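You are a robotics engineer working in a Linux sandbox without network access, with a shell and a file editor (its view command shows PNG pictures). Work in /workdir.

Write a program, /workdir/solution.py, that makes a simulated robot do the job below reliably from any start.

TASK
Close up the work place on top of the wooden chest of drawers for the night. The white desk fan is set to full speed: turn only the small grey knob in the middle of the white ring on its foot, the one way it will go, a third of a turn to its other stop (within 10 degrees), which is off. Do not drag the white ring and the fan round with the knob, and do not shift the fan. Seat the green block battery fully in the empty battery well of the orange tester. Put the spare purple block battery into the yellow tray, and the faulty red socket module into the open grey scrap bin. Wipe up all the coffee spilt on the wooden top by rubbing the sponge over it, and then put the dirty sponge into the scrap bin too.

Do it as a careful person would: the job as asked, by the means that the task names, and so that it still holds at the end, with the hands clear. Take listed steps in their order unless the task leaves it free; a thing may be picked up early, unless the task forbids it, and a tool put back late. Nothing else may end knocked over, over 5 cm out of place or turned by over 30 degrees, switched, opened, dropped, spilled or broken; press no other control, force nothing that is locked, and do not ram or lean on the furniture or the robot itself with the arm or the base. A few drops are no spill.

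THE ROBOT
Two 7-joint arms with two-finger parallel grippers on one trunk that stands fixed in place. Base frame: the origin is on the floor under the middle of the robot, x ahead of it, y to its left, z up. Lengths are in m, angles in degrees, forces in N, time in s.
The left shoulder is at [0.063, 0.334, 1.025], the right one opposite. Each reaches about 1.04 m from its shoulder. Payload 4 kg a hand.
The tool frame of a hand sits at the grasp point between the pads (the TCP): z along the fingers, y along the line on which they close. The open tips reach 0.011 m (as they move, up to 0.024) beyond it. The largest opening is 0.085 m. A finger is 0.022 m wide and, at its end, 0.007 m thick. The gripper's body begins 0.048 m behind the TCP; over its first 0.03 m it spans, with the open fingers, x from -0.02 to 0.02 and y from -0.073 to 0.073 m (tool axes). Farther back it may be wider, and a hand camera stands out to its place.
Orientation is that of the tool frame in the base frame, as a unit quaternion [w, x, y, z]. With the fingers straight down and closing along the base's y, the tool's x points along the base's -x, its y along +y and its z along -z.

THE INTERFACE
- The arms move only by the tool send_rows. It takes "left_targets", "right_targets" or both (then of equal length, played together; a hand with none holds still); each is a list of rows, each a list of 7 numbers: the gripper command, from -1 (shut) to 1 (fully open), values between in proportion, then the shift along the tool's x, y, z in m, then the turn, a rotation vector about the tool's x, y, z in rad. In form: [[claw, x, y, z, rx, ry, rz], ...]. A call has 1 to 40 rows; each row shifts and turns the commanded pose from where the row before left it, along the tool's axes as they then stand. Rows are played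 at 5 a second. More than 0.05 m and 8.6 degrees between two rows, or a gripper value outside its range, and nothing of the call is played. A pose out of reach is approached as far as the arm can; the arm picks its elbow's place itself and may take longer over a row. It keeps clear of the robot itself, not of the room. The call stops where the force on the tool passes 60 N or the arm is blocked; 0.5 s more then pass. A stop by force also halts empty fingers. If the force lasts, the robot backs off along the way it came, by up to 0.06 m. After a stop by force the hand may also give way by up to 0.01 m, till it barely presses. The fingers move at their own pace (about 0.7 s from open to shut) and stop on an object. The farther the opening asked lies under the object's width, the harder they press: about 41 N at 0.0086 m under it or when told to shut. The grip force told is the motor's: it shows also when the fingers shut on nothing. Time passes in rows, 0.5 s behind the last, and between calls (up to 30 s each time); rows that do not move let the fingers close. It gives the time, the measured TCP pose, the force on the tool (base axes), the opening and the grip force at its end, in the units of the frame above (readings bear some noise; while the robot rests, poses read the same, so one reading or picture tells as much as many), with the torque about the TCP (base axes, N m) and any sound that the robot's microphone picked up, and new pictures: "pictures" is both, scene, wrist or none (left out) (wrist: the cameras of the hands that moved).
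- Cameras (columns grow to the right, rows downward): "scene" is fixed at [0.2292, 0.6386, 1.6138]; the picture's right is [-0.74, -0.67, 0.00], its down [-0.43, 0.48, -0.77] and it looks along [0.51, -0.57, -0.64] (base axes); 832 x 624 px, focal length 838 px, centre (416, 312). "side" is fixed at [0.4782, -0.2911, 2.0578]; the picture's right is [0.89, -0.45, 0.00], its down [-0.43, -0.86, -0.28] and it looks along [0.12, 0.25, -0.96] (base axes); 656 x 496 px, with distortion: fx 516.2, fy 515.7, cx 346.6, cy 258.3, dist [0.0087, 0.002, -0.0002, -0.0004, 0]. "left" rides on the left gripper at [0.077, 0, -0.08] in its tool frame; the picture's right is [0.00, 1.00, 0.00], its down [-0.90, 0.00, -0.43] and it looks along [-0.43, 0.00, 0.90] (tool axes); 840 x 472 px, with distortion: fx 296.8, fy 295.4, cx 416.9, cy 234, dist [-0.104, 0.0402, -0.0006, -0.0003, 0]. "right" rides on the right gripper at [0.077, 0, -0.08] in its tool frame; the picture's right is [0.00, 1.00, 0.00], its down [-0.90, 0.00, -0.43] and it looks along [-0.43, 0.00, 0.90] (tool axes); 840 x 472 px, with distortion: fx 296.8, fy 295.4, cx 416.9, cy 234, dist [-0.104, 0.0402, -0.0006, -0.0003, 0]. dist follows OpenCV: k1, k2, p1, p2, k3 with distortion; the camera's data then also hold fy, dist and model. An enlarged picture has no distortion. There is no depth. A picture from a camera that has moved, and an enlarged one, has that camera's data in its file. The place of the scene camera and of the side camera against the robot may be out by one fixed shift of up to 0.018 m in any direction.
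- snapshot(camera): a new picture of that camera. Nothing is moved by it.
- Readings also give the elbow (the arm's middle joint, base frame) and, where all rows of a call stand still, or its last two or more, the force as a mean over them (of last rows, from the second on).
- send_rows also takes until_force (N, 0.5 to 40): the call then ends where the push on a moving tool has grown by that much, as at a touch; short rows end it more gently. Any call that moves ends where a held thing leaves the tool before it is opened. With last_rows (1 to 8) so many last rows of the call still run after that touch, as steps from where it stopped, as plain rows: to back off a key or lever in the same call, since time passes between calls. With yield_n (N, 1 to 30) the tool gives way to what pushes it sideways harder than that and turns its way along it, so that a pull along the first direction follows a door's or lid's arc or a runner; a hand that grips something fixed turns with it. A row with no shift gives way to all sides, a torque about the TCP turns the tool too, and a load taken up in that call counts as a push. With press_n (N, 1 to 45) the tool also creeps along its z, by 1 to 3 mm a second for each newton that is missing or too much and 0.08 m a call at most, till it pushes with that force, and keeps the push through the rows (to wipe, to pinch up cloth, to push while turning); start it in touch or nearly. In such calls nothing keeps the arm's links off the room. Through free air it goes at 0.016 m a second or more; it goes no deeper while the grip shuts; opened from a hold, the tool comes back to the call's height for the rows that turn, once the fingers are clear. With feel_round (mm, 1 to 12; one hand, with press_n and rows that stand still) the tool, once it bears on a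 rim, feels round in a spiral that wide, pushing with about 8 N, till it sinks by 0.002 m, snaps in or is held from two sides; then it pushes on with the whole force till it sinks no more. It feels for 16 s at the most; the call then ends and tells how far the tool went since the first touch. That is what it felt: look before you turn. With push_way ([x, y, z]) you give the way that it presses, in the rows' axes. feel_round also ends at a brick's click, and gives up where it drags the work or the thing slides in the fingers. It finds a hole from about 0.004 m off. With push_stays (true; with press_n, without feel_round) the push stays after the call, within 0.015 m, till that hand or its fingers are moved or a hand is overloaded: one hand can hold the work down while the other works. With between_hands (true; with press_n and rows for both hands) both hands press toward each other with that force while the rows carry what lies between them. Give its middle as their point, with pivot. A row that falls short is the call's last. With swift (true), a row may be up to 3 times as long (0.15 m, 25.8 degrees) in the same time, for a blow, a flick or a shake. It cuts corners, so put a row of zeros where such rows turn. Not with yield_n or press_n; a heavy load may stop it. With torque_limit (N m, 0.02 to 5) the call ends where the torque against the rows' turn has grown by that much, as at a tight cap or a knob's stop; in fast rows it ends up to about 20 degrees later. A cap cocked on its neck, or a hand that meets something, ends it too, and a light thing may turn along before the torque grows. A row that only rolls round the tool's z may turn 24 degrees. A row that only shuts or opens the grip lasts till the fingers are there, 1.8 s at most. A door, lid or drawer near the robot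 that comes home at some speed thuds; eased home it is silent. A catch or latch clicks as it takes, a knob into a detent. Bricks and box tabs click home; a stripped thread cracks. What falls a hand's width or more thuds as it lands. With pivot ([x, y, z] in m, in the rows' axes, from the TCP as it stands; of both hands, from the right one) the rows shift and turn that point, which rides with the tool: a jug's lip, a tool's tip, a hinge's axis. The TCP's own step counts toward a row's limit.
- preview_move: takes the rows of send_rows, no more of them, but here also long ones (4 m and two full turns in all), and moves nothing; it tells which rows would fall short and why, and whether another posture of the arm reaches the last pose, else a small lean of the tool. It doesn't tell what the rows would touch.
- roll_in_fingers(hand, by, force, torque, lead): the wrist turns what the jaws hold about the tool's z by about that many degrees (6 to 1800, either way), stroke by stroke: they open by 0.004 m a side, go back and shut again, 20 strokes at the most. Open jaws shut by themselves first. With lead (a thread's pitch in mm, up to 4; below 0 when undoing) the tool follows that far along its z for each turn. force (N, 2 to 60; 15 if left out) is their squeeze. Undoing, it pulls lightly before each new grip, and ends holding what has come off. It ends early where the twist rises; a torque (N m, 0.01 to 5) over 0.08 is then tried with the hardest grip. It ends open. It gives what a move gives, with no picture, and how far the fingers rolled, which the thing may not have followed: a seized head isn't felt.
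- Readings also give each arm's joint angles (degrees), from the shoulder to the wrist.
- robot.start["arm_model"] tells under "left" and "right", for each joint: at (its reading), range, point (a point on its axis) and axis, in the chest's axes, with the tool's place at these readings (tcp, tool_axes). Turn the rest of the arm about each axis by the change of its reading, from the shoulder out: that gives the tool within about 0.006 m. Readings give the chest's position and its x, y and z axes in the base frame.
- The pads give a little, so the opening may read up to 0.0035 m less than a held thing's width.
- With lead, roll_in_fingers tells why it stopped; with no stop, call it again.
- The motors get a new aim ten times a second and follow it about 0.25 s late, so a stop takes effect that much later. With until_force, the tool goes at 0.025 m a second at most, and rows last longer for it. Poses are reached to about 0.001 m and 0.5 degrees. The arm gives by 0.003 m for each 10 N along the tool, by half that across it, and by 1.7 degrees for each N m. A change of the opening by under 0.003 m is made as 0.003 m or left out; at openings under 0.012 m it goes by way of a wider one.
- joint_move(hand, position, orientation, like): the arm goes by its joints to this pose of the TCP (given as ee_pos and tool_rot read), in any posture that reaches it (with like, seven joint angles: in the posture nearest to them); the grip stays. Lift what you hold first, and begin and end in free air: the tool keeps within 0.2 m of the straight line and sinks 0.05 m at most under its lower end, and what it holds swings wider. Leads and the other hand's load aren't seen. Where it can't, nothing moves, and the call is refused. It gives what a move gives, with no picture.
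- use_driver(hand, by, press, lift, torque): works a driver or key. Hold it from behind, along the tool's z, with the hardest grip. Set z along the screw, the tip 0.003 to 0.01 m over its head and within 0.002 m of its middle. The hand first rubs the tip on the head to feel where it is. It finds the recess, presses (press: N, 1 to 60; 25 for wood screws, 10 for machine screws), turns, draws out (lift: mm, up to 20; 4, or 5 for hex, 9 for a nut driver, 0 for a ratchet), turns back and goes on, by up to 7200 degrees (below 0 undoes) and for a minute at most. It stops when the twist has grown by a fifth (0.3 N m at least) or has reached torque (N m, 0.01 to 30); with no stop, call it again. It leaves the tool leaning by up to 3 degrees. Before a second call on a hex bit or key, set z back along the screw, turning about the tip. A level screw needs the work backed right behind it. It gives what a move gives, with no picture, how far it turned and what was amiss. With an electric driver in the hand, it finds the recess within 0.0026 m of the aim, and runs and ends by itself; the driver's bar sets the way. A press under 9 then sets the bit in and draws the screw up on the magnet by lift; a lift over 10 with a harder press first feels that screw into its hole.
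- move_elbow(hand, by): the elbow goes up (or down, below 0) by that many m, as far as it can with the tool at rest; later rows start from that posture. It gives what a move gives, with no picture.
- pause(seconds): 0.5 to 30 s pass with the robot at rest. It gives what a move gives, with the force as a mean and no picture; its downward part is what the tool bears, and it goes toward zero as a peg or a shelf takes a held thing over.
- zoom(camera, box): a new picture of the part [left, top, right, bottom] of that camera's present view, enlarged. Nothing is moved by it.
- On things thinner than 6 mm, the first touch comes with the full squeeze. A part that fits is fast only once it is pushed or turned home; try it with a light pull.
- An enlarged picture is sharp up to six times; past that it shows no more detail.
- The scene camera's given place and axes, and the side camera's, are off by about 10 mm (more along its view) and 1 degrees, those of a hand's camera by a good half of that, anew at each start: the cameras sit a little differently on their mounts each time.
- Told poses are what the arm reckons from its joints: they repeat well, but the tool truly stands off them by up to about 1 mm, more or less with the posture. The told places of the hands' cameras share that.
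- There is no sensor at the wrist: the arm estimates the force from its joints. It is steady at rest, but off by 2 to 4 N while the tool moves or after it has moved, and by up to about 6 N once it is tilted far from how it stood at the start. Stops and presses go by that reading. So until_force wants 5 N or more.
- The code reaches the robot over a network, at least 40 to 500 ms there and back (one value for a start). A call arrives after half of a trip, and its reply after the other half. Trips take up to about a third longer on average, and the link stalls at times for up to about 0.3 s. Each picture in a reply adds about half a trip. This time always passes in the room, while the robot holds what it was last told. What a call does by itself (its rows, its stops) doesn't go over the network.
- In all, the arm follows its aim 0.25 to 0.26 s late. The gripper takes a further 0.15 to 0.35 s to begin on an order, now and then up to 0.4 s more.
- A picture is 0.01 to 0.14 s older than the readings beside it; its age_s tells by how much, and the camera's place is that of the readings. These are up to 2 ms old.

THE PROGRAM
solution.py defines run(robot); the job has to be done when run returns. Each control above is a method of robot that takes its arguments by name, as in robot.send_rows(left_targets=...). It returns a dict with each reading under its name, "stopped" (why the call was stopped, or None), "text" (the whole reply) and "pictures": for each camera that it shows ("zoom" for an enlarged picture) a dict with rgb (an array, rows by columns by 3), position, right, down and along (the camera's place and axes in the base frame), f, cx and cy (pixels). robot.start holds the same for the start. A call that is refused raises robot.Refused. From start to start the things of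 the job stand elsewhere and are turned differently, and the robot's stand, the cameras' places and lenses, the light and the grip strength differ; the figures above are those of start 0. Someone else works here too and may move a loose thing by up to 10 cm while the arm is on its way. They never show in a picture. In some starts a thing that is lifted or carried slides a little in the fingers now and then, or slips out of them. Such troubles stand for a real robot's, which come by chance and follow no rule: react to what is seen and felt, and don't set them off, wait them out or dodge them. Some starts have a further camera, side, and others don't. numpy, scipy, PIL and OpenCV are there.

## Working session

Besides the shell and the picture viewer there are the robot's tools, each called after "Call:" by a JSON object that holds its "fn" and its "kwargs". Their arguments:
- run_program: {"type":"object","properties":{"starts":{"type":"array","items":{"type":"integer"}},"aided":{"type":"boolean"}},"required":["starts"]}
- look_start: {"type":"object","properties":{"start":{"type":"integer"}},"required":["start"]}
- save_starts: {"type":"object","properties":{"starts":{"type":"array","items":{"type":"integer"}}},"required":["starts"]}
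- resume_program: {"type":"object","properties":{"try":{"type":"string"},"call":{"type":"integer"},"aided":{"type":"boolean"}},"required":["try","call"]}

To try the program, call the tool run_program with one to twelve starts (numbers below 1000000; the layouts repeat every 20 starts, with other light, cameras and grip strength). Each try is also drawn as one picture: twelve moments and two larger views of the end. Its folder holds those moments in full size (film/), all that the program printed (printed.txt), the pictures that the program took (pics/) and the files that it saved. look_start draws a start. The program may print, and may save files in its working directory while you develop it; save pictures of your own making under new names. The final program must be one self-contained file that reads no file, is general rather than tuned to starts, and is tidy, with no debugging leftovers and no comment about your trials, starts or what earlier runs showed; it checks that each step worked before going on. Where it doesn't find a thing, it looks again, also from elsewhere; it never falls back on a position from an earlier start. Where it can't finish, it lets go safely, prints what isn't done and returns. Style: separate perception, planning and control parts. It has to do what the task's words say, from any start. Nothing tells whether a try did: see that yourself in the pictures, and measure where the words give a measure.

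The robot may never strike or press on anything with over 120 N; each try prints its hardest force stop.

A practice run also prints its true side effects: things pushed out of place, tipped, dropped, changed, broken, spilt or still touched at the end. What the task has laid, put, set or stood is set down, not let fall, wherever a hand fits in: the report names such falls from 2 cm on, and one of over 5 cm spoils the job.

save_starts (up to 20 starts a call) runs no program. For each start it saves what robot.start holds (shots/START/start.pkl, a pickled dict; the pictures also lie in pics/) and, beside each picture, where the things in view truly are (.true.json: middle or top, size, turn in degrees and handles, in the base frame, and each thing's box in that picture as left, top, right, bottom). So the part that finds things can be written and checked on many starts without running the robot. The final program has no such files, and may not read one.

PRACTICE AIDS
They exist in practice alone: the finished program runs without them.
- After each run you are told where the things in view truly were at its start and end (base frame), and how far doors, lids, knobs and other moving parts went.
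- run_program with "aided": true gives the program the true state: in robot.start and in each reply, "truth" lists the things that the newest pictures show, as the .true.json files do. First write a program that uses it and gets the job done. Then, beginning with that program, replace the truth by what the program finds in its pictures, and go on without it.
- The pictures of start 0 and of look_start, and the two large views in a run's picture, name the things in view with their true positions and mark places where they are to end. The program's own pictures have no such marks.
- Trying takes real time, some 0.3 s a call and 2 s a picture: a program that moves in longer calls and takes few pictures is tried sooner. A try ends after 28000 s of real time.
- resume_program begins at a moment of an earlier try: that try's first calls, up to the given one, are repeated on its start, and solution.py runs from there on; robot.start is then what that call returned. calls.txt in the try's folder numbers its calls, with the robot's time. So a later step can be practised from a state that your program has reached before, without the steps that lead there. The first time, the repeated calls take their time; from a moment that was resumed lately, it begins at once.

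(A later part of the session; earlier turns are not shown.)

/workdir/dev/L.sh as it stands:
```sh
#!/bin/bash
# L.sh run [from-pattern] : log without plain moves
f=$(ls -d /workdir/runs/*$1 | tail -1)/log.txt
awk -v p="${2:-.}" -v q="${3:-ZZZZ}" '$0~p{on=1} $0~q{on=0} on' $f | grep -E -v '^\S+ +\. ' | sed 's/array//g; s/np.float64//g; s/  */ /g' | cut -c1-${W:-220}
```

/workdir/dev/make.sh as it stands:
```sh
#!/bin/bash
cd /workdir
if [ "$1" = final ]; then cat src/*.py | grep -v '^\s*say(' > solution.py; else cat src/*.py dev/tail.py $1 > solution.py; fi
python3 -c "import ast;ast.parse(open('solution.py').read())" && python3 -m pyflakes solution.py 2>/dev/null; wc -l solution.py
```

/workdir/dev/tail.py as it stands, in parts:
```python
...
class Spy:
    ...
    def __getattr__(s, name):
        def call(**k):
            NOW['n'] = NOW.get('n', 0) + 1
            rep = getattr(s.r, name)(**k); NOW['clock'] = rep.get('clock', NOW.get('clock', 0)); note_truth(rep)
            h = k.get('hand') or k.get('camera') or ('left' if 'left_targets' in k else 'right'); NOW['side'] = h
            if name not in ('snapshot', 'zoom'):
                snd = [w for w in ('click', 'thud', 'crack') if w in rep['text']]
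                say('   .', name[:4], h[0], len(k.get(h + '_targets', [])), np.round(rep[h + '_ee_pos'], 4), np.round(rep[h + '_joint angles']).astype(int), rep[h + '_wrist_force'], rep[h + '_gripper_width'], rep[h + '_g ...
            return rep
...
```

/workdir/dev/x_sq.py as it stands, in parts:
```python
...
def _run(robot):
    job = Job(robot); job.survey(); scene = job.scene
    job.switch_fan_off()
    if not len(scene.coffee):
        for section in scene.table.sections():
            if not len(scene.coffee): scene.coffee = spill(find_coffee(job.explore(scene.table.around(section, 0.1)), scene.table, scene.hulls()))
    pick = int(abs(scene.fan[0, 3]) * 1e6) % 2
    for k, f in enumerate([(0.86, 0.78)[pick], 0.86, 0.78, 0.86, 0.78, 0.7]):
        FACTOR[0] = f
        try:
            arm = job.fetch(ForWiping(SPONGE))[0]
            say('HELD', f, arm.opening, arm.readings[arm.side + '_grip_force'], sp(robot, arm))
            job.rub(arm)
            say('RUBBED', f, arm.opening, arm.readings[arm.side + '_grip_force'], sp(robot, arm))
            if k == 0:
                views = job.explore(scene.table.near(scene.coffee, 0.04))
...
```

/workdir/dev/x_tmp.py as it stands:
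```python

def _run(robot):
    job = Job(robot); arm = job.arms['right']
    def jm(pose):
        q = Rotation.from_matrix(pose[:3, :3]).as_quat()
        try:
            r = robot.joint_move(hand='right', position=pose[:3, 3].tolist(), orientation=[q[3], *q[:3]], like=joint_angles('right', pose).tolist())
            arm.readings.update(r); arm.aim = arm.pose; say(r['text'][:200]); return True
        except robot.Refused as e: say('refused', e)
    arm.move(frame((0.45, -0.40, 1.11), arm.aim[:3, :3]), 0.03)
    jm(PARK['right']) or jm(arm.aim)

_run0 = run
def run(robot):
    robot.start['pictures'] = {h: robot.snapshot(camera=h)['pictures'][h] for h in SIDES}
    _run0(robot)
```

Call:
{"fn": "run_program", "kwargs": {"starts": [200,201,203,204,206,207,209,210,212,213,216,218], "aided": true}}

```text
start 200: the program ran to its end; ended at 16 s after 3 calls; force stops 0; side effects: sponge was laid on the spill, not wiped over it; picture: runs/026_start200/film.png
truly, at the start (base frame, m): desk fan speed dial middle [0.697, -0.413, 0.887], turned to 120.0 degrees (shut 0.0, open 120.0); block battery middle [0.578, -0.325, 0.848], turned 152.0 degrees; battery well top [0.681, -0.115, 0.86], turned 180.0 degrees; block battery middle [0.761, -0.236, 0.848], turned 14.0 degrees; parts tray middle [0.84, -0.07, 0.848], turned -90.0 degrees; socket module middle [0.596, 0.055, 0.849], turned -31.0 degrees; scrap bin middle [0.868, 0.187, 0.902], turned -162.0 degrees; sponge middle [0.671, 0.314, 0.856]; tester switch middle [0.624, -0.074, 0.881], slid to 0.0 (shut 0.0, open 0.016); desk fan vanes middle [0.725, -0.421, 1.105], turned to 47511.9 degrees (shut 0.0, open 180.0); continuity tester middle [0.65, -0.09, 0.861], turned 180.0 degrees
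truly, at the end (base frame, m): desk fan speed dial middle [0.697, -0.413, 0.887], turned to 120.0 degrees (shut 0.0, open 120.0); block battery middle [0.578, -0.325, 0.848], turned 152.0 degrees; battery well top [0.681, -0.115, 0.86], turned 180.0 degrees; block battery middle [0.761, -0.236, 0.848], turned 14.0 degrees; parts tray middle [0.84, -0.07, 0.848], turned -90.0 degrees; socket module middle [0.596, 0.055, 0.849], turned -31.0 degrees; scrap bin middle [0.868, 0.187, 0.902], turned -162.0 degrees; sponge middle [0.671, 0.314, 0.856]; desk fan vanes middle [0.725, -0.42, 1.105], turned to 112988.7 degrees (shut 0.0, open 180.0); kitchen scale tare button middle [0.584, 0.415, 0.859], slid to -0.0 (shut 0.0, open 0.002); desk fan middle [0.765, -0.431, 1.039], turned -105.0 degrees; kitchen scale middle [0.67, 0.47, 0.849], turned -90.0 degrees; tester switch middle [0.624, -0.074, 0.881], slid to 0.0 (shut 0.0, open 0.016); continuity tester middle [0.65, -0.09, 0.861], turned 180.0 degrees; silver terminal screw middle [0.579, 0.059, 0.858], turned to 0.0 degrees (shut 0.0, open 720.0)
truly, parts that move: desk fan speed dial turns from 0 (shut) to 120 (open) degrees: 120 at the start, 120 to 120 on the way, 120 at the end; tester switch slides from 0 (shut) to 16 (open) mm: 0 at the start, 0 to 0 on the way, 0 at the end; desk fan vanes turns from 0 (shut) to 180 (open) degrees: 47511.9 at the start, 47511.9 to 112989 on the way, 112989 at the end; kitchen scale tare button slides from 0 (shut) to 2 (open) mm: -0 at the start, -0 to -0 on the way, -0 at the end; silver terminal screw turns from 0 (shut) to 720 (open) degrees: 0 at the start, 0 to 0 on the way, 0 at the end
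 File "solution.py", line 1749, in followable
    text = self.robot.preview_move(**self.rows(poses))['text']
           ~~~~~~~~~~~~~~~~~~~~~~~^^^^^^^^^^^^^^^^^^^^
  File "solution.py", line 2524, in call
    say('   .', name[:4], h[0], len(k.get(h + '_targets', [])), np.round(rep[h + '_ee_pos'], 4), np.round(rep[h + '_joint angles']).astype(int), rep[h + '_wrist_force'], rep[h + '_gripper_width'], rep[h + '_grip_force'], 'STOP ' + rep['stopped'] if rep['stopped'] else '', *snd)
                                                                         ~~~^^^^^^^^^^^^^^^
KeyError: 'left_ee_pos'

start 201: the program ran to its end; ended at 16 s after 3 calls; force stops 0; side effects: sponge was laid on the spill, not wiped over it; picture: runs/026_start201/film.png
truly, at the start (base frame, m): desk fan speed dial middle [0.697, -0.463, 0.887], turned to 120.0 degrees (shut 0.0, open 120.0); block battery middle [0.622, -0.218, 0.848], turned -5.0 degrees; battery well top [0.681, -0.165, 0.86], turned 180.0 degrees; block battery middle [0.68, -0.055, 0.848], turned 89.0 degrees; parts tray middle [0.84, -0.12, 0.848], turned -90.0 degrees; socket module middle [0.597, -0.026, 0.849], turned 168.0 degrees; scrap bin middle [0.865, 0.096, 0.902], turned 105.0 degrees; sponge middle [0.599, 0.192, 0.856]
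truly, at the end (base frame, m): desk fan speed dial middle [0.697, -0.463, 0.887], turned to 120.0 degrees (shut 0.0, open 120.0); block battery middle [0.622, -0.218, 0.848], turned -5.0 degrees; battery well top [0.681, -0.165, 0.86], turned 180.0 degrees; block battery middle [0.68, -0.055, 0.848], turned 89.0 degrees; parts tray middle [0.84, -0.12, 0.848], turned -90.0 degrees; socket module middle [0.597, -0.026, 0.849], turned 168.0 degrees; scrap bin middle [0.865, 0.096, 0.902], turned 105.0 degrees; sponge middle [0.599, 0.192, 0.856]; desk fan vanes middle [0.724, -0.471, 1.105], turned to 114631.3 degrees (shut 0.0, open 180.0); kitchen scale tare button middle [0.584, 0.365, 0.859], slid to -0.0 (shut 0.0, open 0.002); kitchen scale middle [0.67, 0.42, 0.849], turned -90.0 degrees; desk fan middle [0.764, -0.482, 1.039], turned -105.0 degrees; tester switch middle [0.624, -0.124, 0.881], slid to 0.0 (shut 0.0, open 0.016); continuity tester middle [0.65, -0.14, 0.861], turned 180.0 degrees; parts bin middle [0.7, 0.78, 1.16], turned -90.0 degrees
truly, parts that move: desk fan speed dial turns from 0 (shut) to 120 (open) degrees: 120 at the start, 120 to 120 on the way, 120 at the end; desk fan vanes turns from 0 (shut) to 180 (open) degrees: 81984.9 at the start, 81984.9 to 114631 on the way, 114631 at the end; tester switch slides from 0 (shut) to 16 (open) mm: 0 at the start, 0 to 0 on the way, 0 at the end; kitchen scale tare button slides from 0 (shut) to 2 (open) mm: -0 at the start, -0 to -0 on the way, -0 at the end
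 File "solution.py", line 1749, in followable
    text = self.robot.preview_move(**self.rows(poses))['text']
           ~~~~~~~~~~~~~~~~~~~~~~~^^^^^^^^^^^^^^^^^^^^
  File "solution.py", line 2524, in call
    say('   .', name[:4], h[0], len(k.get(h + '_targets', [])), np.round(rep[h + '_ee_pos'], 4), np.round(rep[h + '_joint angles']).astype(int), rep[h + '_wrist_force'], rep[h + '_gripper_width'], rep[h + '_grip_force'], 'STOP ' + rep['stopped'] if rep['stopped'] else '', *snd)
                                                                         ~~~^^^^^^^^^^^^^^^
KeyError: 'left_ee_pos'

start 203: the program ran to its end; ended at 15 s after 3 calls; force stops 0; side effects: sponge was laid on the spill, not wiped over it; picture: runs/026_start203/film.png
truly, at the start (base frame, m): desk fan speed dial middle [0.697, -0.413, 0.887], turned to 120.0 degrees (shut 0.0, open 120.0); block battery middle [0.581, -0.347, 0.848], turned 107.0 degrees; battery well top [0.681, -0.115, 0.86], turned 180.0 degrees; block battery middle [0.735, -0.219, 0.848], turned -91.0 degrees; parts tray middle [0.84, -0.07, 0.848], turned -90.0 degrees; socket module middle [0.795, -0.21, 0.849], turned -90.0 degrees; scrap bin middle [0.917, 0.126, 0.902], turned 179.0 degrees; sponge middle [0.685, 0.247, 0.856]; tester switch middle [0.624, -0.074, 0.881], slid to 0.0 (shut 0.0, open 0.016)
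truly, at the end (base frame, m): desk fan speed dial middle [0.697, -0.413, 0.887], turned to 120.0 degrees (shut 0.0, open 120.0); block battery middle [0.581, -0.347, 0.848], turned 107.0 degrees; battery well top [0.681, -0.115, 0.86], turned 180.0 degrees; block battery middle [0.735, -0.219, 0.848], turned -91.0 degrees; parts tray middle [0.84, -0.07, 0.848], turned -90.0 degrees; socket module middle [0.795, -0.21, 0.849], turned -90.0 degrees; scrap bin middle [0.917, 0.126, 0.902], turned 179.0 degrees; sponge middle [0.685, 0.247, 0.856]; desk fan vanes middle [0.724, -0.421, 1.105], turned to 139476.3 degrees (shut 0.0, open 180.0); kitchen scale tare button middle [0.584, 0.415, 0.859], slid to -0.0 (shut 0.0, open 0.002); desk fan middle [0.765, -0.432, 1.039], turned -105.0 degrees; kitchen scale middle [0.67, 0.47, 0.849], turned -90.0 degrees; tester switch middle [0.624, -0.074, 0.881], slid to 0.0 (shut 0.0, open 0.016); continuity tester middle [0.65, -0.09, 0.861], turned 180.0 degrees
truly, parts that move: desk fan speed dial turns from 0 (shut) to 120 (open) degrees: 120 at the start, 120 to 120 on the way, 120 at the end; tester switch slides from 0 (shut) to 16 (open) mm: 0 at the start, 0 to 0 on the way, 0 at the end; desk fan vanes turns from 0 (shut) to 180 (open) degrees: 107640 at the start, 107640 to 139476 on the way, 139476 at the end; kitchen scale tare button slides from 0 (shut) to 2 (open) mm: -0 at the start, -0 to -0 on the way, -0 at the end
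 File "solution.py", line 1749, in followable
    text = self.robot.preview_move(**self.rows(poses))['text']
           ~~~~~~~~~~~~~~~~~~~~~~~^^^^^^^^^^^^^^^^^^^^
  File "solution.py", line 2524, in call
    say('   .', name[:4], h[0], len(k.get(h + '_targets', [])), np.round(rep[h + '_ee_pos'], 4), np.round(rep[h + '_joint angles']).astype(int), rep[h + '_wrist_force'], rep[h + '_gripper_width'], rep[h + '_grip_force'], 'STOP ' + rep['stopped'] if rep['stopped'] else '', *snd)
                                                                         ~~~^^^^^^^^^^^^^^^
KeyError: 'left_ee_pos'

start 204: the program ran to its end; ended at 16 s after 3 calls; force stops 0; side effects: sponge was laid on the spill, not wiped over it; picture: runs/026_start204/film.png
truly, at the start (base frame, m): desk fan speed dial middle [0.697, -0.413, 0.887], turned to 120.0 degrees (shut 0.0, open 120.0); block battery middle [0.582, -0.229, 0.848], turned 175.0 degrees; battery well top [0.681, -0.115, 0.86], turned 180.0 degrees; block battery middle [0.661, -0.205, 0.848], turned 170.0 degrees; parts tray middle [0.84, -0.07, 0.848], turned -90.0 degrees; socket module middle [0.68, 0.028, 0.849], turned -158.0 degrees; scrap bin middle [0.865, 0.145, 0.902], turned -98.0 degrees; sponge middle [0.58, 0.284, 0.856]; tester switch middle [0.624, -0.074, 0.881], slid to 0.0 (shut 0.0, open 0.016)
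truly, at the end (base frame, m): desk fan speed dial middle [0.697, -0.413, 0.887], turned to 120.0 degrees (shut 0.0, open 120.0); block battery middle [0.582, -0.229, 0.848], turned 175.0 degrees; battery well top [0.681, -0.115, 0.86], turned 180.0 degrees; block battery middle [0.661, -0.205, 0.848], turned 170.0 degrees; parts tray middle [0.84, -0.07, 0.848], turned -90.0 degrees; socket module middle [0.68, 0.028, 0.849], turned -158.0 degrees; scrap bin middle [0.865, 0.145, 0.902], turned -98.0 degrees; sponge middle [0.58, 0.284, 0.856]; desk fan vanes middle [0.724, -0.421, 1.105], turned to 142297.3 degrees (shut 0.0, open 180.0); kitchen scale tare button middle [0.584, 0.415, 0.859], slid to -0.0 (shut 0.0, open 0.002); desk fan middle [0.765, -0.432, 1.039], turned -105.0 degrees; kitchen scale middle [0.67, 0.47, 0.849], turned -90.0 degrees; tester switch middle [0.624, -0.074, 0.881], slid to 0.0 (shut 0.0, open 0.016); continuity tester middle [0.65, -0.09, 0.861], turned 180.0 degrees
truly, parts that move: desk fan speed dial turns from 0 (shut) to 120 (open) degrees: 120 at the start, 120 to 120 on the way, 120 at the end; tester switch slides from 0 (shut) to 16 (open) mm: 0 at the start, 0 to 0 on the way, 0 at the end; desk fan vanes turns from 0 (shut) to 180 (open) degrees: 108651 at the start, 108651 to 142297 on the way, 142297 at the end; kitchen scale tare button slides from 0 (shut) to 2 (open) mm: -0 at the start, -0 to -0 on the way, -0 at the end
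 File "solution.py", line 1749, in followable
    text = self.robot.preview_move(**self.rows(poses))['text']
           ~~~~~~~~~~~~~~~~~~~~~~~^^^^^^^^^^^^^^^^^^^^
  File "solution.py", line 2524, in call
    say('   .', name[:4], h[0], len(k.get(h + '_targets', [])), np.round(rep[h + '_ee_pos'], 4), np.round(rep[h + '_joint angles']).astype(int), rep[h + '_wrist_force'], rep[h + '_gripper_width'], rep[h + '_grip_force'], 'STOP ' + rep['stopped'] if rep['stopped'] else '', *snd)
                                                                         ~~~^^^^^^^^^^^^^^^
KeyError: 'left_ee_pos'

start 206: the program ran to its end; ended at 15 s after 3 calls; force stops 0; side effects: sponge was laid on the spill, not wiped over it; picture: runs/026_start206/film.png
truly, at the start (base frame, m): desk fan speed dial middle [0.747, -0.413, 0.887], turned to 120.0 degrees (shut 0.0, open 120.0); block battery middle [0.615, -0.35, 0.848], turned 5.0 degrees; battery well top [0.731, -0.115, 0.86], turned 180.0 degrees; block battery middle [0.609, -0.237, 0.848], turned -55.0 degrees; parts tray middle [0.89, -0.07, 0.848], turned -90.0 degrees; socket module middle [0.758, -0.201, 0.849], turned 77.0 degrees; scrap bin middle [0.956, 0.163, 0.902], turned 177.0 degrees; sponge middle [0.664, 0.292, 0.856]; tester switch middle [0.674, -0.074, 0.881], slid to 0.0 (shut 0.0, open 0.016)
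truly, at the end (base frame, m): desk fan speed dial middle [0.747, -0.413, 0.887], turned to 120.0 degrees (shut 0.0, open 120.0); block battery middle [0.615, -0.35, 0.848], turned 5.0 degrees; battery well top [0.731, -0.115, 0.86], turned 180.0 degrees; block battery middle [0.609, -0.237, 0.848], turned -55.0 degrees; parts tray middle [0.89, -0.07, 0.848], turned -90.0 degrees; socket module middle [0.758, -0.201, 0.849], turned 77.0 degrees; scrap bin middle [0.956, 0.163, 0.902], turned 177.0 degrees; sponge middle [0.664, 0.292, 0.856]; desk fan vanes middle [0.774, -0.421, 1.105], turned to 138044.8 degrees (shut 0.0, open 180.0); kitchen scale tare button middle [0.634, 0.415, 0.859], slid to -0.0 (shut 0.0, open 0.002); kitchen scale middle [0.72, 0.47, 0.849], turned -90.0 degrees; desk fan middle [0.815, -0.432, 1.039], turned -105.0 degrees; tester switch middle [0.674, -0.074, 0.881], slid to 0.0 (shut 0.0, open 0.016)
truly, parts that move: desk fan speed dial turns from 0 (shut) to 120 (open) degrees: 120 at the start, 120 to 120 on the way, 120 at the end; tester switch slides from 0 (shut) to 16 (open) mm: 0 at the start, 0 to 0 on the way, 0 at the end; desk fan vanes turns from 0 (shut) to 180 (open) degrees: 107471 at the start, 107471 to 138045 on the way, 138045 at the end; kitchen scale tare button slides from 0 (shut) to 2 (open) mm: -0 at the start, -0 to -0 on the way, -0 at the end
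 File "solution.py", line 1749, in followable
    text = self.robot.preview_move(**self.rows(poses))['text']
           ~~~~~~~~~~~~~~~~~~~~~~~^^^^^^^^^^^^^^^^^^^^
  File "solution.py", line 2524, in call
    say('   .', name[:4], h[0], len(k.get(h + '_targets', [])), np.round(rep[h + '_ee_pos'], 4), np.round(rep[h + '_joint angles']).astype(int), rep[h + '_wrist_force'], rep[h + '_gripper_width'], rep[h + '_grip_force'], 'STOP ' + rep['stopped'] if rep['stopped'] else '', *snd)
                                                                         ~~~^^^^^^^^^^^^^^^
KeyError: 'left_ee_pos'

start 207: the program ran to its end; ended at 16 s after 3 calls; force stops 0; side effects: sponge was laid on the spill, not wiped over it; picture: runs/026_start207/film.png
truly, at the start (base frame, m): desk fan speed dial middle [0.697, -0.413, 0.887], turned to 120.0 degrees (shut 0.0, open 120.0); block battery middle [0.727, -0.006, 0.848], turned 6.0 degrees; battery well top [0.681, -0.115, 0.86], turned 180.0 degrees; block battery middle [0.799, -0.232, 0.848], turned -121.0 degrees; parts tray middle [0.84, -0.07, 0.848], turned -90.0 degrees; socket module middle [0.658, -0.004, 0.849], turned 32.0 degrees; scrap bin middle [0.903, 0.165, 0.902], turned -170.0 degrees; sponge middle [0.629, 0.306, 0.856]; tester switch middle [0.624, -0.074, 0.881], slid to 0.0 (shut 0.0, open 0.016)
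truly, at the end (base frame, m): desk fan speed dial middle [0.697, -0.413, 0.887], turned to 120.0 degrees (shut 0.0, open 120.0); block battery middle [0.727, -0.006, 0.848], turned 6.0 degrees; battery well top [0.681, -0.115, 0.86], turned 180.0 degrees; block battery middle [0.799, -0.232, 0.848], turned -121.0 degrees; parts tray middle [0.84, -0.07, 0.848], turned -90.0 degrees; socket module middle [0.658, -0.004, 0.849], turned 32.0 degrees; scrap bin middle [0.903, 0.165, 0.902], turned -170.0 degrees; sponge middle [0.629, 0.306, 0.856]; desk fan vanes middle [0.724, -0.421, 1.105], turned to 142297.3 degrees (shut 0.0, open 180.0); kitchen scale tare button middle [0.584, 0.415, 0.859], slid to -0.0 (shut 0.0, open 0.002); desk fan middle [0.765, -0.432, 1.039], turned -105.0 degrees; kitchen scale middle [0.67, 0.47, 0.849], turned -90.0 degrees; tester switch middle [0.624, -0.074, 0.881], slid to 0.0 (shut 0.0, open 0.016); continuity tester middle [0.65, -0.09, 0.861], turned 180.0 degrees
truly, parts that move: desk fan speed dial turns from 0 (shut) to 120 (open) degrees: 120 at the start, 120 to 120 on the way, 120 at the end; tester switch slides from 0 (shut) to 16 (open) mm: 0 at the start, 0 to 0 on the way, 0 at the end; desk fan vanes turns from 0 (shut) to 180 (open) degrees: 109746 at the start, 109746 to 142297 on the way, 142297 at the end; kitchen scale tare button slides from 0 (shut) to 2 (open) mm: -0 at the start, -0 to -0 on the way, -0 at the end
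 File "solution.py", line 1749, in followable
    text = self.robot.preview_move(**self.rows(poses))['text']
           ~~~~~~~~~~~~~~~~~~~~~~~^^^^^^^^^^^^^^^^^^^^
  File "solution.py", line 2524, in call
    say('   .', name[:4], h[0], len(k.get(h + '_targets', [])), np.round(rep[h + '_ee_pos'], 4), np.round(rep[h + '_joint angles']).astype(int), rep[h + '_wrist_force'], rep[h + '_gripper_width'], rep[h + '_grip_force'], 'STOP ' + rep['stopped'] if rep['stopped'] else '', *snd)
                                                                         ~~~^^^^^^^^^^^^^^^
KeyError: 'left_ee_pos'

start 209: the program ran to its end; ended at 16 s after 3 calls; force stops 0; side effects: sponge was laid on the spill, not wiped over it; picture: runs/026_start209/film.png
truly, at the start (base frame, m): desk fan speed dial middle [0.697, -0.363, 0.887], turned to 120.0 degrees (shut 0.0, open 120.0); block battery middle [0.639, -0.133, 0.848], turned 117.0 degrees; battery well top [0.681, -0.065, 0.86], turned 180.0 degrees; block battery middle [0.762, -0.178, 0.848], turned 24.0 degrees; parts tray middle [0.84, -0.02, 0.848], turned -90.0 degrees; socket module middle [0.575, 0.092, 0.849], turned -80.0 degrees; scrap bin middle [0.828, 0.271, 0.902], turned -176.0 degrees; sponge middle [0.604, 0.285, 0.856]; tester switch middle [0.624, -0.024, 0.881], slid to 0.0 (shut 0.0, open 0.016)
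truly, at the end (base frame, m): desk fan speed dial middle [0.697, -0.363, 0.887], turned to 120.0 degrees (shut 0.0, open 120.0); block battery middle [0.639, -0.133, 0.848], turned 117.0 degrees; battery well top [0.681, -0.065, 0.86], turned 180.0 degrees; block battery middle [0.762, -0.178, 0.848], turned 24.0 degrees; parts tray middle [0.84, -0.02, 0.848], turned -90.0 degrees; socket module middle [0.575, 0.092, 0.849], turned -80.0 degrees; scrap bin middle [0.828, 0.271, 0.902], turned -176.0 degrees; sponge middle [0.604, 0.285, 0.856]; desk fan vanes middle [0.724, -0.371, 1.105], turned to 143097.3 degrees (shut 0.0, open 180.0); kitchen scale tare button middle [0.584, 0.465, 0.859], slid to -0.0 (shut 0.0, open 0.002); desk fan middle [0.765, -0.382, 1.039], turned -105.0 degrees; kitchen scale middle [0.67, 0.52, 0.849], turned -90.0 degrees
truly, parts that move: desk fan speed dial turns from 0 (shut) to 120 (open) degrees: 120 at the start, 120 to 120 on the way, 120 at the end; tester switch slides from 0 (shut) to 16 (open) mm: 0 at the start, 0 to 0 on the way, 0 at the end; desk fan vanes turns from 0 (shut) to 180 (open) degrees: 109661 at the start, 109661 to 143097 on the way, 143097 at the end; kitchen scale tare button slides from 0 (shut) to 2 (open) mm: -0 at the start, -0 to -0 on the way, -0 at the end
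 File "solution.py", line 1749, in followable
    text = self.robot.preview_move(**self.rows(poses))['text']
           ~~~~~~~~~~~~~~~~~~~~~~~^^^^^^^^^^^^^^^^^^^^
  File "solution.py", line 2524, in call
    say('   .', name[:4], h[0], len(k.get(h + '_targets', [])), np.round(rep[h + '_ee_pos'], 4), np.round(rep[h + '_joint angles']).astype(int), rep[h + '_wrist_force'], rep[h + '_gripper_width'], rep[h + '_grip_force'], 'STOP ' + rep['stopped'] if rep['stopped'] else '', *snd)
                                                                         ~~~^^^^^^^^^^^^^^^
KeyError: 'left_ee_pos'

start 210: the program ran to its end; ended at 16 s after 3 calls; force stops 0; side effects: sponge was laid on the spill, not wiped over it; picture: runs/026_start210/film.png
truly, at the start (base frame, m): desk fan speed dial middle [0.747, -0.413, 0.887], turned to 120.0 degrees (shut 0.0, open 120.0); block battery middle [0.633, 0.011, 0.848], turned 98.0 degrees; battery well top [0.731, -0.115, 0.86], turned 180.0 degrees; block battery middle [0.616, -0.376, 0.848], turned -53.0 degrees; parts tray middle [0.89, -0.07, 0.848], turned -90.0 degrees; socket module middle [0.812, 0.146, 0.849], turned -151.0 degrees; scrap bin middle [0.93, 0.21, 0.902], turned 180.0 degrees; sponge middle [0.643, 0.263, 0.856]
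truly, at the end (base frame, m): desk fan speed dial middle [0.747, -0.413, 0.887], turned to 120.0 degrees (shut 0.0, open 120.0); block battery middle [0.633, 0.011, 0.848], turned 98.0 degrees; battery well top [0.731, -0.115, 0.86], turned 180.0 degrees; block battery middle [0.616, -0.376, 0.848], turned -53.0 degrees; parts tray middle [0.89, -0.07, 0.848], turned -90.0 degrees; socket module middle [0.812, 0.146, 0.849], turned -151.0 degrees; scrap bin middle [0.93, 0.21, 0.902], turned 180.0 degrees; sponge middle [0.643, 0.263, 0.856]; desk fan vanes middle [0.774, -0.421, 1.105], turned to 141707.9 degrees (shut 0.0, open 180.0); kitchen scale tare button middle [0.634, 0.415, 0.859], slid to -0.0 (shut 0.0, open 0.002); kitchen scale middle [0.72, 0.47, 0.849], turned -90.0 degrees; desk fan middle [0.815, -0.432, 1.039], turned -105.0 degrees; tester switch middle [0.674, -0.074, 0.881], slid to 0.0 (shut 0.0, open 0.016)
truly, parts that move: desk fan speed dial turns from 0 (shut) to 120 (open) degrees: 120 at the start, 120 to 120 on the way, 120 at the end; desk fan vanes turns from 0 (shut) to 180 (open) degrees: 108608 at the start, 108608 to 141708 on the way, 141708 at the end; tester switch slides from 0 (shut) to 16 (open) mm: 0 at the start, 0 to 0 on the way, 0 at the end; kitchen scale tare button slides from 0 (shut) to 2 (open) mm: -0 at the start, -0 to -0 on the way, -0 at the end
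 File "solution.py", line 1749, in followable
    text = self.robot.preview_move(**self.rows(poses))['text']
           ~~~~~~~~~~~~~~~~~~~~~~~^^^^^^^^^^^^^^^^^^^^
  File "solution.py", line 2524, in call
    say('   .', name[:4], h[0], len(k.get(h + '_targets', [])), np.round(rep[h + '_ee_pos'], 4), np.round(rep[h + '_joint angles']).astype(int), rep[h + '_wrist_force'], rep[h + '_gripper_width'], rep[h + '_grip_force'], 'STOP ' + rep['stopped'] if rep['stopped'] else '', *snd)
                                                                         ~~~^^^^^^^^^^^^^^^
KeyError: 'left_ee_pos'

start 212: the program ran to its end; ended at 16 s after 3 calls; force stops 0; side effects: sponge was laid on the spill, not wiped over it; picture: runs/026_start212/film.png
truly, at the start (base frame, m): desk fan speed dial middle [0.697, -0.463, 0.887], turned to 120.0 degrees (shut 0.0, open 120.0); block battery middle [0.562, -0.367, 0.848], turned -15.0 degrees; battery well top [0.681, -0.165, 0.86], turned 180.0 degrees; block battery middle [0.676, -0.258, 0.848], turned 154.0 degrees; parts tray middle [0.84, -0.12, 0.848], turned -90.0 degrees; socket module middle [0.76, -0.059, 0.849], turned 53.0 degrees; scrap bin middle [0.92, 0.144, 0.902], turned 0.0 degrees; sponge middle [0.669, 0.204, 0.856]; tester switch middle [0.624, -0.124, 0.881], slid to 0.0 (shut 0.0, open 0.016)
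truly, at the end (base frame, m): desk fan speed dial middle [0.697, -0.463, 0.887], turned to 120.0 degrees (shut 0.0, open 120.0); block battery middle [0.562, -0.367, 0.848], turned -15.0 degrees; battery well top [0.681, -0.165, 0.86], turned 180.0 degrees; block battery middle [0.676, -0.258, 0.848], turned 154.0 degrees; parts tray middle [0.84, -0.12, 0.848], turned -90.0 degrees; socket module middle [0.76, -0.059, 0.849], turned 53.0 degrees; scrap bin middle [0.92, 0.144, 0.902], turned 0.0 degrees; sponge middle [0.669, 0.204, 0.856]; desk fan vanes middle [0.724, -0.471, 1.105], turned to 142634.1 degrees (shut 0.0, open 180.0); kitchen scale tare button middle [0.584, 0.365, 0.859], slid to -0.0 (shut 0.0, open 0.002); kitchen scale middle [0.67, 0.42, 0.849], turned -90.0 degrees; desk fan middle [0.764, -0.482, 1.039], turned -105.0 degrees; tester switch middle [0.624, -0.124, 0.881], slid to 0.0 (shut 0.0, open 0.016); continuity tester middle [0.65, -0.14, 0.861], turned 180.0 degrees; parts bin middle [0.7, 0.78, 1.16], turned -90.0 degrees
truly, parts that move: desk fan speed dial turns from 0 (shut) to 120 (open) degrees: 120 at the start, 120 to 120 on the way, 120 at the end; tester switch slides from 0 (shut) to 16 (open) mm: 0 at the start, 0 to 0 on the way, 0 at the end; desk fan vanes turns from 0 (shut) to 180 (open) degrees: 108861 at the start, 108861 to 142634 on the way, 142634 at the end; kitchen scale tare button slides from 0 (shut) to 2 (open) mm: -0 at the start, -0 to -0 on the way, -0 at the end
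 File "solution.py", line 1749, in followable
    text = self.robot.preview_move(**self.rows(poses))['text']
           ~~~~~~~~~~~~~~~~~~~~~~~^^^^^^^^^^^^^^^^^^^^
  File "solution.py", line 2524, in call
    say('   .', name[:4], h[0], len(k.get(h + '_targets', [])), np.round(rep[h + '_ee_pos'], 4), np.round(rep[h + '_joint angles']).astype(int), rep[h + '_wrist_force'], rep[h + '_gripper_width'], rep[h + '_grip_force'], 'STOP ' + rep['stopped'] if rep['stopped'] else '', *snd)
                                                                         ~~~^^^^^^^^^^^^^^^
KeyError: 'left_ee_pos'

start 213: the program ran to its end; ended at 16 s after 3 calls; force stops 0; side effects: sponge was laid on the spill, not wiped over it; picture: runs/026_start213/film.png
truly, at the start (base frame, m): desk fan speed dial middle [0.697, -0.363, 0.887], turned to 120.0 degrees (shut 0.0, open 120.0); block battery middle [0.668, -0.175, 0.848], turned -19.0 degrees; battery well top [0.681, -0.065, 0.86], turned 180.0 degrees; block battery middle [0.742, -0.187, 0.848], turned -18.0 degrees; parts tray middle [0.84, -0.02, 0.848], turned -90.0 degrees; socket module middle [0.655, 0.079, 0.849], turned 106.0 degrees; scrap bin middle [0.868, 0.231, 0.902], turned -6.0 degrees; sponge middle [0.687, 0.357, 0.856]; desk fan vanes middle [0.724, -0.371, 1.105], turned to 48397.1 degrees (shut 0.0, open 180.0); tester switch middle [0.624, -0.024, 0.881], slid to 0.0 (shut 0.0, open 0.016); continuity tester middle [0.65, -0.04, 0.861], turned 180.0 degrees; desk fan middle [0.765, -0.382, 1.039], turned -105.0 degrees
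truly, at the end (base frame, m): desk fan speed dial middle [0.697, -0.363, 0.887], turned to 120.0 degrees (shut 0.0, open 120.0); block battery middle [0.668, -0.175, 0.848], turned -19.0 degrees; battery well top [0.681, -0.065, 0.86], turned 180.0 degrees; block battery middle [0.742, -0.187, 0.848], turned -18.0 degrees; parts tray middle [0.84, -0.02, 0.848], turned -90.0 degrees; socket module middle [0.655, 0.079, 0.849], turned 106.0 degrees; scrap bin middle [0.868, 0.231, 0.902], turned -6.0 degrees; sponge middle [0.687, 0.357, 0.856]; desk fan vanes middle [0.724, -0.371, 1.105], turned to 117579.3 degrees (shut 0.0, open 180.0); kitchen scale tare button middle [0.584, 0.465, 0.859], slid to -0.0 (shut 0.0, open 0.002); desk fan middle [0.765, -0.382, 1.039], turned -105.0 degrees; kitchen scale middle [0.67, 0.52, 0.849], turned -90.0 degrees
truly, parts that move: desk fan speed dial turns from 0 (shut) to 120 (open) degrees: 120 at the start, 120 to 120 on the way, 120 at the end; desk fan vanes turns from 0 (shut) to 180 (open) degrees: 48397.1 at the start, 48397.1 to 117579 on the way, 117579 at the end; tester switch slides from 0 (shut) to 16 (open) mm: 0 at the start, 0 to 0 on the way, 0 at the end; kitchen scale tare button slides from 0 (shut) to 2 (open) mm: -0 at the start, -0 to -0 on the way, -0 at the end
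 File "solution.py", line 1749, in followable
    text = self.robot.preview_move(**self.rows(poses))['text']
           ~~~~~~~~~~~~~~~~~~~~~~~^^^^^^^^^^^^^^^^^^^^
  File "solution.py", line 2524, in call
    say('   .', name[:4], h[0], len(k.get(h + '_targets', [])), np.round(rep[h + '_ee_pos'], 4), np.round(rep[h + '_joint angles']).astype(int), rep[h + '_wrist_force'], rep[h + '_gripper_width'], rep[h + '_grip_force'], 'STOP ' + rep['stopped'] if rep['stopped'] else '', *snd)
                                                                         ~~~^^^^^^^^^^^^^^^
KeyError: 'left_ee_pos'

start 216: the program ran to its end; ended at 16 s after 3 calls; force stops 0; side effects: sponge was laid on the spill, not wiped over it; picture: runs/026_start216/film.png
truly, at the start (base frame, m): desk fan speed dial middle [0.697, -0.413, 0.887], turned to 120.0 degrees (shut 0.0, open 120.0); block battery middle [0.579, -0.288, 0.848], turned -99.0 degrees; battery well top [0.681, -0.115, 0.86], turned 180.0 degrees; block battery middle [0.703, -0.209, 0.848], turned 9.0 degrees; parts tray middle [0.84, -0.07, 0.848], turned -90.0 degrees; socket module middle [0.839, 0.035, 0.849], turned 44.0 degrees; scrap bin middle [0.892, 0.216, 0.902], turned 3.0 degrees; sponge middle [0.668, 0.289, 0.856]; tester switch middle [0.624, -0.074, 0.881], slid to 0.0 (shut 0.0, open 0.016)
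truly, at the end (base frame, m): desk fan speed dial middle [0.697, -0.413, 0.887], turned to 120.0 degrees (shut 0.0, open 120.0); block battery middle [0.579, -0.288, 0.848], turned -99.0 degrees; battery well top [0.681, -0.115, 0.86], turned 180.0 degrees; block battery middle [0.703, -0.209, 0.848], turned 9.0 degrees; parts tray middle [0.84, -0.07, 0.848], turned -90.0 degrees; socket module middle [0.839, 0.035, 0.849], turned 44.0 degrees; scrap bin middle [0.892, 0.216, 0.902], turned 3.0 degrees; sponge middle [0.668, 0.289, 0.856]; desk fan vanes middle [0.724, -0.421, 1.105], turned to 141371.0 degrees (shut 0.0, open 180.0); kitchen scale tare button middle [0.584, 0.415, 0.859], slid to -0.0 (shut 0.0, open 0.002); desk fan middle [0.765, -0.432, 1.039], turned -105.0 degrees; kitchen scale middle [0.67, 0.47, 0.849], turned -90.0 degrees; tester switch middle [0.624, -0.074, 0.881], slid to 0.0 (shut 0.0, open 0.016); continuity tester middle [0.65, -0.09, 0.861], turned 180.0 degrees
truly, parts that move: desk fan speed dial turns from 0 (shut) to 120 (open) degrees: 120 at the start, 120 to 120 on the way, 120 at the end; tester switch slides from 0 (shut) to 16 (open) mm: 0 at the start, 0 to 0 on the way, 0 at the end; desk fan vanes turns from 0 (shut) to 180 (open) degrees: 109282 at the start, 109282 to 141371 on the way, 141371 at the end; kitchen scale tare button slides from 0 (shut) to 2 (open) mm: -0 at the start, -0 to -0 on the way, -0 at the end
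 File "solution.py", line 1749, in followable
    text = self.robot.preview_move(**self.rows(poses))['text']
           ~~~~~~~~~~~~~~~~~~~~~~~^^^^^^^^^^^^^^^^^^^^
  File "solution.py", line 2524, in call
    say('   .', name[:4], h[0], len(k.get(h + '_targets', [])), np.round(rep[h + '_ee_pos'], 4), np.round(rep[h + '_joint angles']).astype(int), rep[h + '_wrist_force'], rep[h + '_gripper_width'], rep[h + '_grip_force'], 'STOP ' + rep['stopped'] if rep['stopped'] else '', *snd)
                                                                         ~~~^^^^^^^^^^^^^^^
KeyError: 'left_ee_pos'

start 218: the program ran to its end; ended at 15 s after 3 calls; force stops 0; side effects: sponge was laid on the spill, not wiped over it; picture: runs/026_start218/film.png
truly, at the start (base frame, m): desk fan speed dial middle [0.697, -0.463, 0.887], turned to 120.0 degrees (shut 0.0, open 120.0); block battery middle [0.599, -0.277, 0.848], turned -121.0 degrees; battery well top [0.681, -0.165, 0.86], turned 180.0 degrees; block battery middle [0.681, -0.264, 0.848], turned 49.0 degrees; parts tray middle [0.84, -0.12, 0.848], turned -90.0 degrees; socket module middle [0.754, -0.139, 0.849], turned 89.0 degrees; scrap bin middle [0.815, 0.131, 0.902], turned 1.0 degrees; sponge middle [0.624, 0.26, 0.856]; tester switch middle [0.624, -0.124, 0.881], slid to 0.0 (shut 0.0, open 0.016)
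truly, at the end (base frame, m): desk fan speed dial middle [0.697, -0.463, 0.887], turned to 120.0 degrees (shut 0.0, open 120.0); block battery middle [0.599, -0.277, 0.848], turned -121.0 degrees; battery well top [0.681, -0.165, 0.86], turned 180.0 degrees; block battery middle [0.681, -0.264, 0.848], turned 49.0 degrees; parts tray middle [0.84, -0.12, 0.848], turned -90.0 degrees; socket module middle [0.754, -0.139, 0.849], turned 89.0 degrees; scrap bin middle [0.815, 0.131, 0.902], turned 1.0 degrees; sponge middle [0.624, 0.26, 0.856]; desk fan vanes middle [0.724, -0.471, 1.105], turned to 137792.1 degrees (shut 0.0, open 180.0); kitchen scale tare button middle [0.584, 0.365, 0.859], slid to -0.0 (shut 0.0, open 0.002); kitchen scale middle [0.67, 0.42, 0.849], turned -90.0 degrees; desk fan middle [0.764, -0.482, 1.039], turned -105.0 degrees; tester switch middle [0.624, -0.124, 0.881], slid to 0.0 (shut 0.0, open 0.016); continuity tester middle [0.65, -0.14, 0.861], turned 180.0 degrees
truly, parts that move: desk fan speed dial turns from 0 (shut) to 120 (open) degrees: 120 at the start, 120 to 120 on the way, 120 at the end; tester switch slides from 0 (shut) to 16 (open) mm: 0 at the start, 0 to 0 on the way, 0 at the end; desk fan vanes turns from 0 (shut) to 180 (open) degrees: 105913 at the start, 105913 to 137792 on the way, 137792 at the end; kitchen scale tare button slides from 0 (shut) to 2 (open) mm: -0 at the start, -0 to -0 on the way, -0 at the end
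 File "solution.py", line 1749, in followable
    text = self.robot.preview_move(**self.rows(poses))['text']
           ~~~~~~~~~~~~~~~~~~~~~~~^^^^^^^^^^^^^^^^^^^^
  File "solution.py", line 2524, in call
    say('   .', name[:4], h[0], len(k.get(h + '_targets', [])), np.round(rep[h + '_ee_pos'], 4), np.round(rep[h + '_joint angles']).astype(int), rep[h + '_wrist_force'], rep[h + '_gripper_width'], rep[h + '_grip_force'], 'STOP ' + rep['stopped'] if rep['stopped'] else '', *snd)
                                                                         ~~~^^^^^^^^^^^^^^^
KeyError: 'left_ee_pos'
```

```bash
cd /workdir && sed -i "s/if name not in ('snapshot', 'zoom'):/if name not in ('snapshot', 'zoom', 'preview_move'):/" dev/tail.py && sed 's/\[(0.86, 0.78)\[pick\], 0.86, 0.78, 0.86, 0.78, 0.7\]/[0.86]/' dev/x_sq.py > dev/x_tmp.py && dev/make.sh dev/x_tmp.py
```

```text
2584 solution.py
```

Call:
{"fn": "run_program", "kwargs": {"starts": [210], "aided": true}}

```text
start 210: the program ran to its end; ended at 220 s after 136 calls; force stops 0; side effects: none; picture: runs/027_start210/film.png
truly, at the start (base frame, m): desk fan speed dial middle [0.747, -0.413, 0.887], turned to 120.0 degrees (shut 0.0, open 120.0); block battery middle [0.633, 0.011, 0.848], turned 98.0 degrees; battery well top [0.731, -0.115, 0.86], turned 180.0 degrees; block battery middle [0.616, -0.376, 0.848], turned -53.0 degrees; parts tray middle [0.89, -0.07, 0.848], turned -90.0 degrees; socket module middle [0.812, 0.146, 0.849], turned -151.0 degrees; scrap bin middle [0.93, 0.21, 0.902], turned 180.0 degrees; sponge middle [0.643, 0.263, 0.856]
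truly, at the end (base frame, m): desk fan speed dial middle [0.747, -0.413, 0.887], turned to 0.0 degrees (shut 0.0, open 120.0); block battery middle [0.633, 0.011, 0.848], turned 98.0 degrees; battery well top [0.731, -0.115, 0.86], turned 180.0 degrees; block battery middle [0.616, -0.376, 0.848], turned -53.0 degrees; parts tray middle [0.89, -0.07, 0.848], turned -90.0 degrees; socket module middle [0.812, 0.146, 0.849], turned -151.0 degrees; scrap bin middle [0.93, 0.21, 0.902], turned 180.0 degrees; sponge middle [0.647, 0.269, 0.856]; kitchen scale tare button middle [0.634, 0.415, 0.859], slid to -0.0 (shut 0.0, open 0.002); kitchen scale middle [0.72, 0.47, 0.849], turned -90.0 degrees; top left drawer unit drawer middle [0.748, 0.294, 0.675], slid to 0.0 (shut 0.0, open 0.353); desk fan vanes middle [0.774, -0.421, 1.105], turned to 480732.7 degrees (shut 0.0, open 180.0); tester switch middle [0.674, -0.074, 0.881], slid to 0.0 (shut 0.0, open 0.016); desk fan middle [0.815, -0.432, 1.039], turned -105.0 degrees; continuity tester middle [0.7, -0.09, 0.861], turned 180.0 degrees; box screw middle [0.884, -0.069, 0.844], turned -161.0 degrees
truly, parts that move: desk fan speed dial turns from 0 (shut) to 120 (open) degrees: 120 at the start, -0 to 120 on the way, 0 at the end; desk fan vanes turns from 0 (shut) to 180 (open) degrees: 108608 at the start, 108608 to 480733 on the way, 480733 at the end; tester switch slides from 0 (shut) to 16 (open) mm: 0 at the start, 0 to 0 on the way, 0 at the end; kitchen scale tare button slides from 0 (shut) to 2 (open) mm: -0 at the start, -0 to -0 on the way, -0 at the end; top left drawer unit drawer slides from 0 (shut) to 353 (open) mm: 0 at the start, 0 to 0 on the way, 0 at the end; top right drawer unit drawer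 slides from 0 (shut) to 353 (open) mm: 0 at the start, 0 to 0 on the way, 0 at the end; brass terminal screw turns from 0 (shut) to 720 (open) degrees: 0 at the start, 0 to 0 on the way, 0 at the end; silver terminal screw turns from 0 (shut) to 720 (open) degrees: 0 at the start, 0 to 0 on the way, 0 at the end
```

```bash
cd /workdir && W=150 dev/L.sh 027_start210 | grep -v -E 'relocate|seen |survey'; awk '/survey sponge/{on=1} /plan sponge/{on=0} on' runs/027_start210/log.txt | grep ' \. ' | sed -E 's/.*(send|move) r ([0-9]+) \[[^]]*\] (\[[^]]*\]).*/\1\2\3/; s/  */ /g' | tr '\n' ' '
```

```text
[72|41] knob [ 0.7476 -0.4144 0.8763] 45.0 120.0 -15.000000000000027
[112|64] knob [ 0.7469 -0.4141 0.8763] 165.0 0.0 -15.000000000000027
[116|66] plan sponge ForWiping left w60 p12 sk0 L12 c7 f0 at [0.656 0.091 0.872]
[133|81] HELD 0.86 0.0528 3.5 (([-1., -1., 20.]), 0.894)
[133|81] strokes 6 0
[140|84] press -0.5 [-1.2, -1.0, 5.7]
[151|91] press -0.3 [-0.9, -0.5, 5.3]
[162|97] press 0.1 [-0.5, 0.4, 4.7]
[171|103] press -0.0 [-0.8, 0.1, 4.8]
[182|111] press -0.0 [-1.0, 0.2, 4.1]
[200|119] press 0.3 [-0.4, -1.4, 4.6]
[203|123] RUBBED 0.86 0.0528 3.9 (([-1., 0., 20.]), 0.878)
[208|127] explore 102 3
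[210|130] explore 3 0
[210|130] COFFEE 0.86 1603 []
[220|136] RESULT 0.86 free (([ 7., -0., 55.]), 0.856)
[220|136] real 650 cpu 10
send8[-17 17 -12 98 6 40 -5] send8[ 3 39 14 131 5 -58 -10] send1[ 3 39 14 131 5 -58 -10] send1[ 3 39 14 131 5 -58 -10] send1[ 3 39 14 131 5 -58 -10] send13[ 36 51 26 102 -87 -42 29] move0[ 32 50 19 102 -85 -46 30] send6[ 28 53 20 98 -82 -42 29] send1[ 28 53 20 98 -82 -42 29] send20[-19 48 3 111 44 -52 -18] send1[-20 48 3 111 44 -52 -18] send3[-23 43 3 118 47 -56 -16] send1[-23 43 3 118 47 -55 -16] send20[ 30 49 15 102 -84 -48 30] send1[ 30 49 15 102 -84 -48 30] send5[ 25 53 17 97 -80 -45 30] send1[ 25 53 16 97 -81 -45 30] send20[-20 48 1 110 44 -52 -17] send1[-20 48 1 111 43 -52 -16] send3[-24 43 2 118 46 -55 -15] send7[ -4 39 4 131 1 -58 -3] send1[ -4 39 4 131 1 -58 -3] send8[-10 16 -4 99 3 40 -2] 
```

```bash
cd /workdir && sed -i 's/\[(0.86, 0.78)\[pick\], 0.86, 0.78, 0.86, 0.78, 0.7\]/[(0.86, 0.91)[pick], 0.86, 0.91, 0.86, 0.78]/' dev/x_sq.py && dev/make.sh dev/x_sq.py
```

```text
2584 solution.py
```

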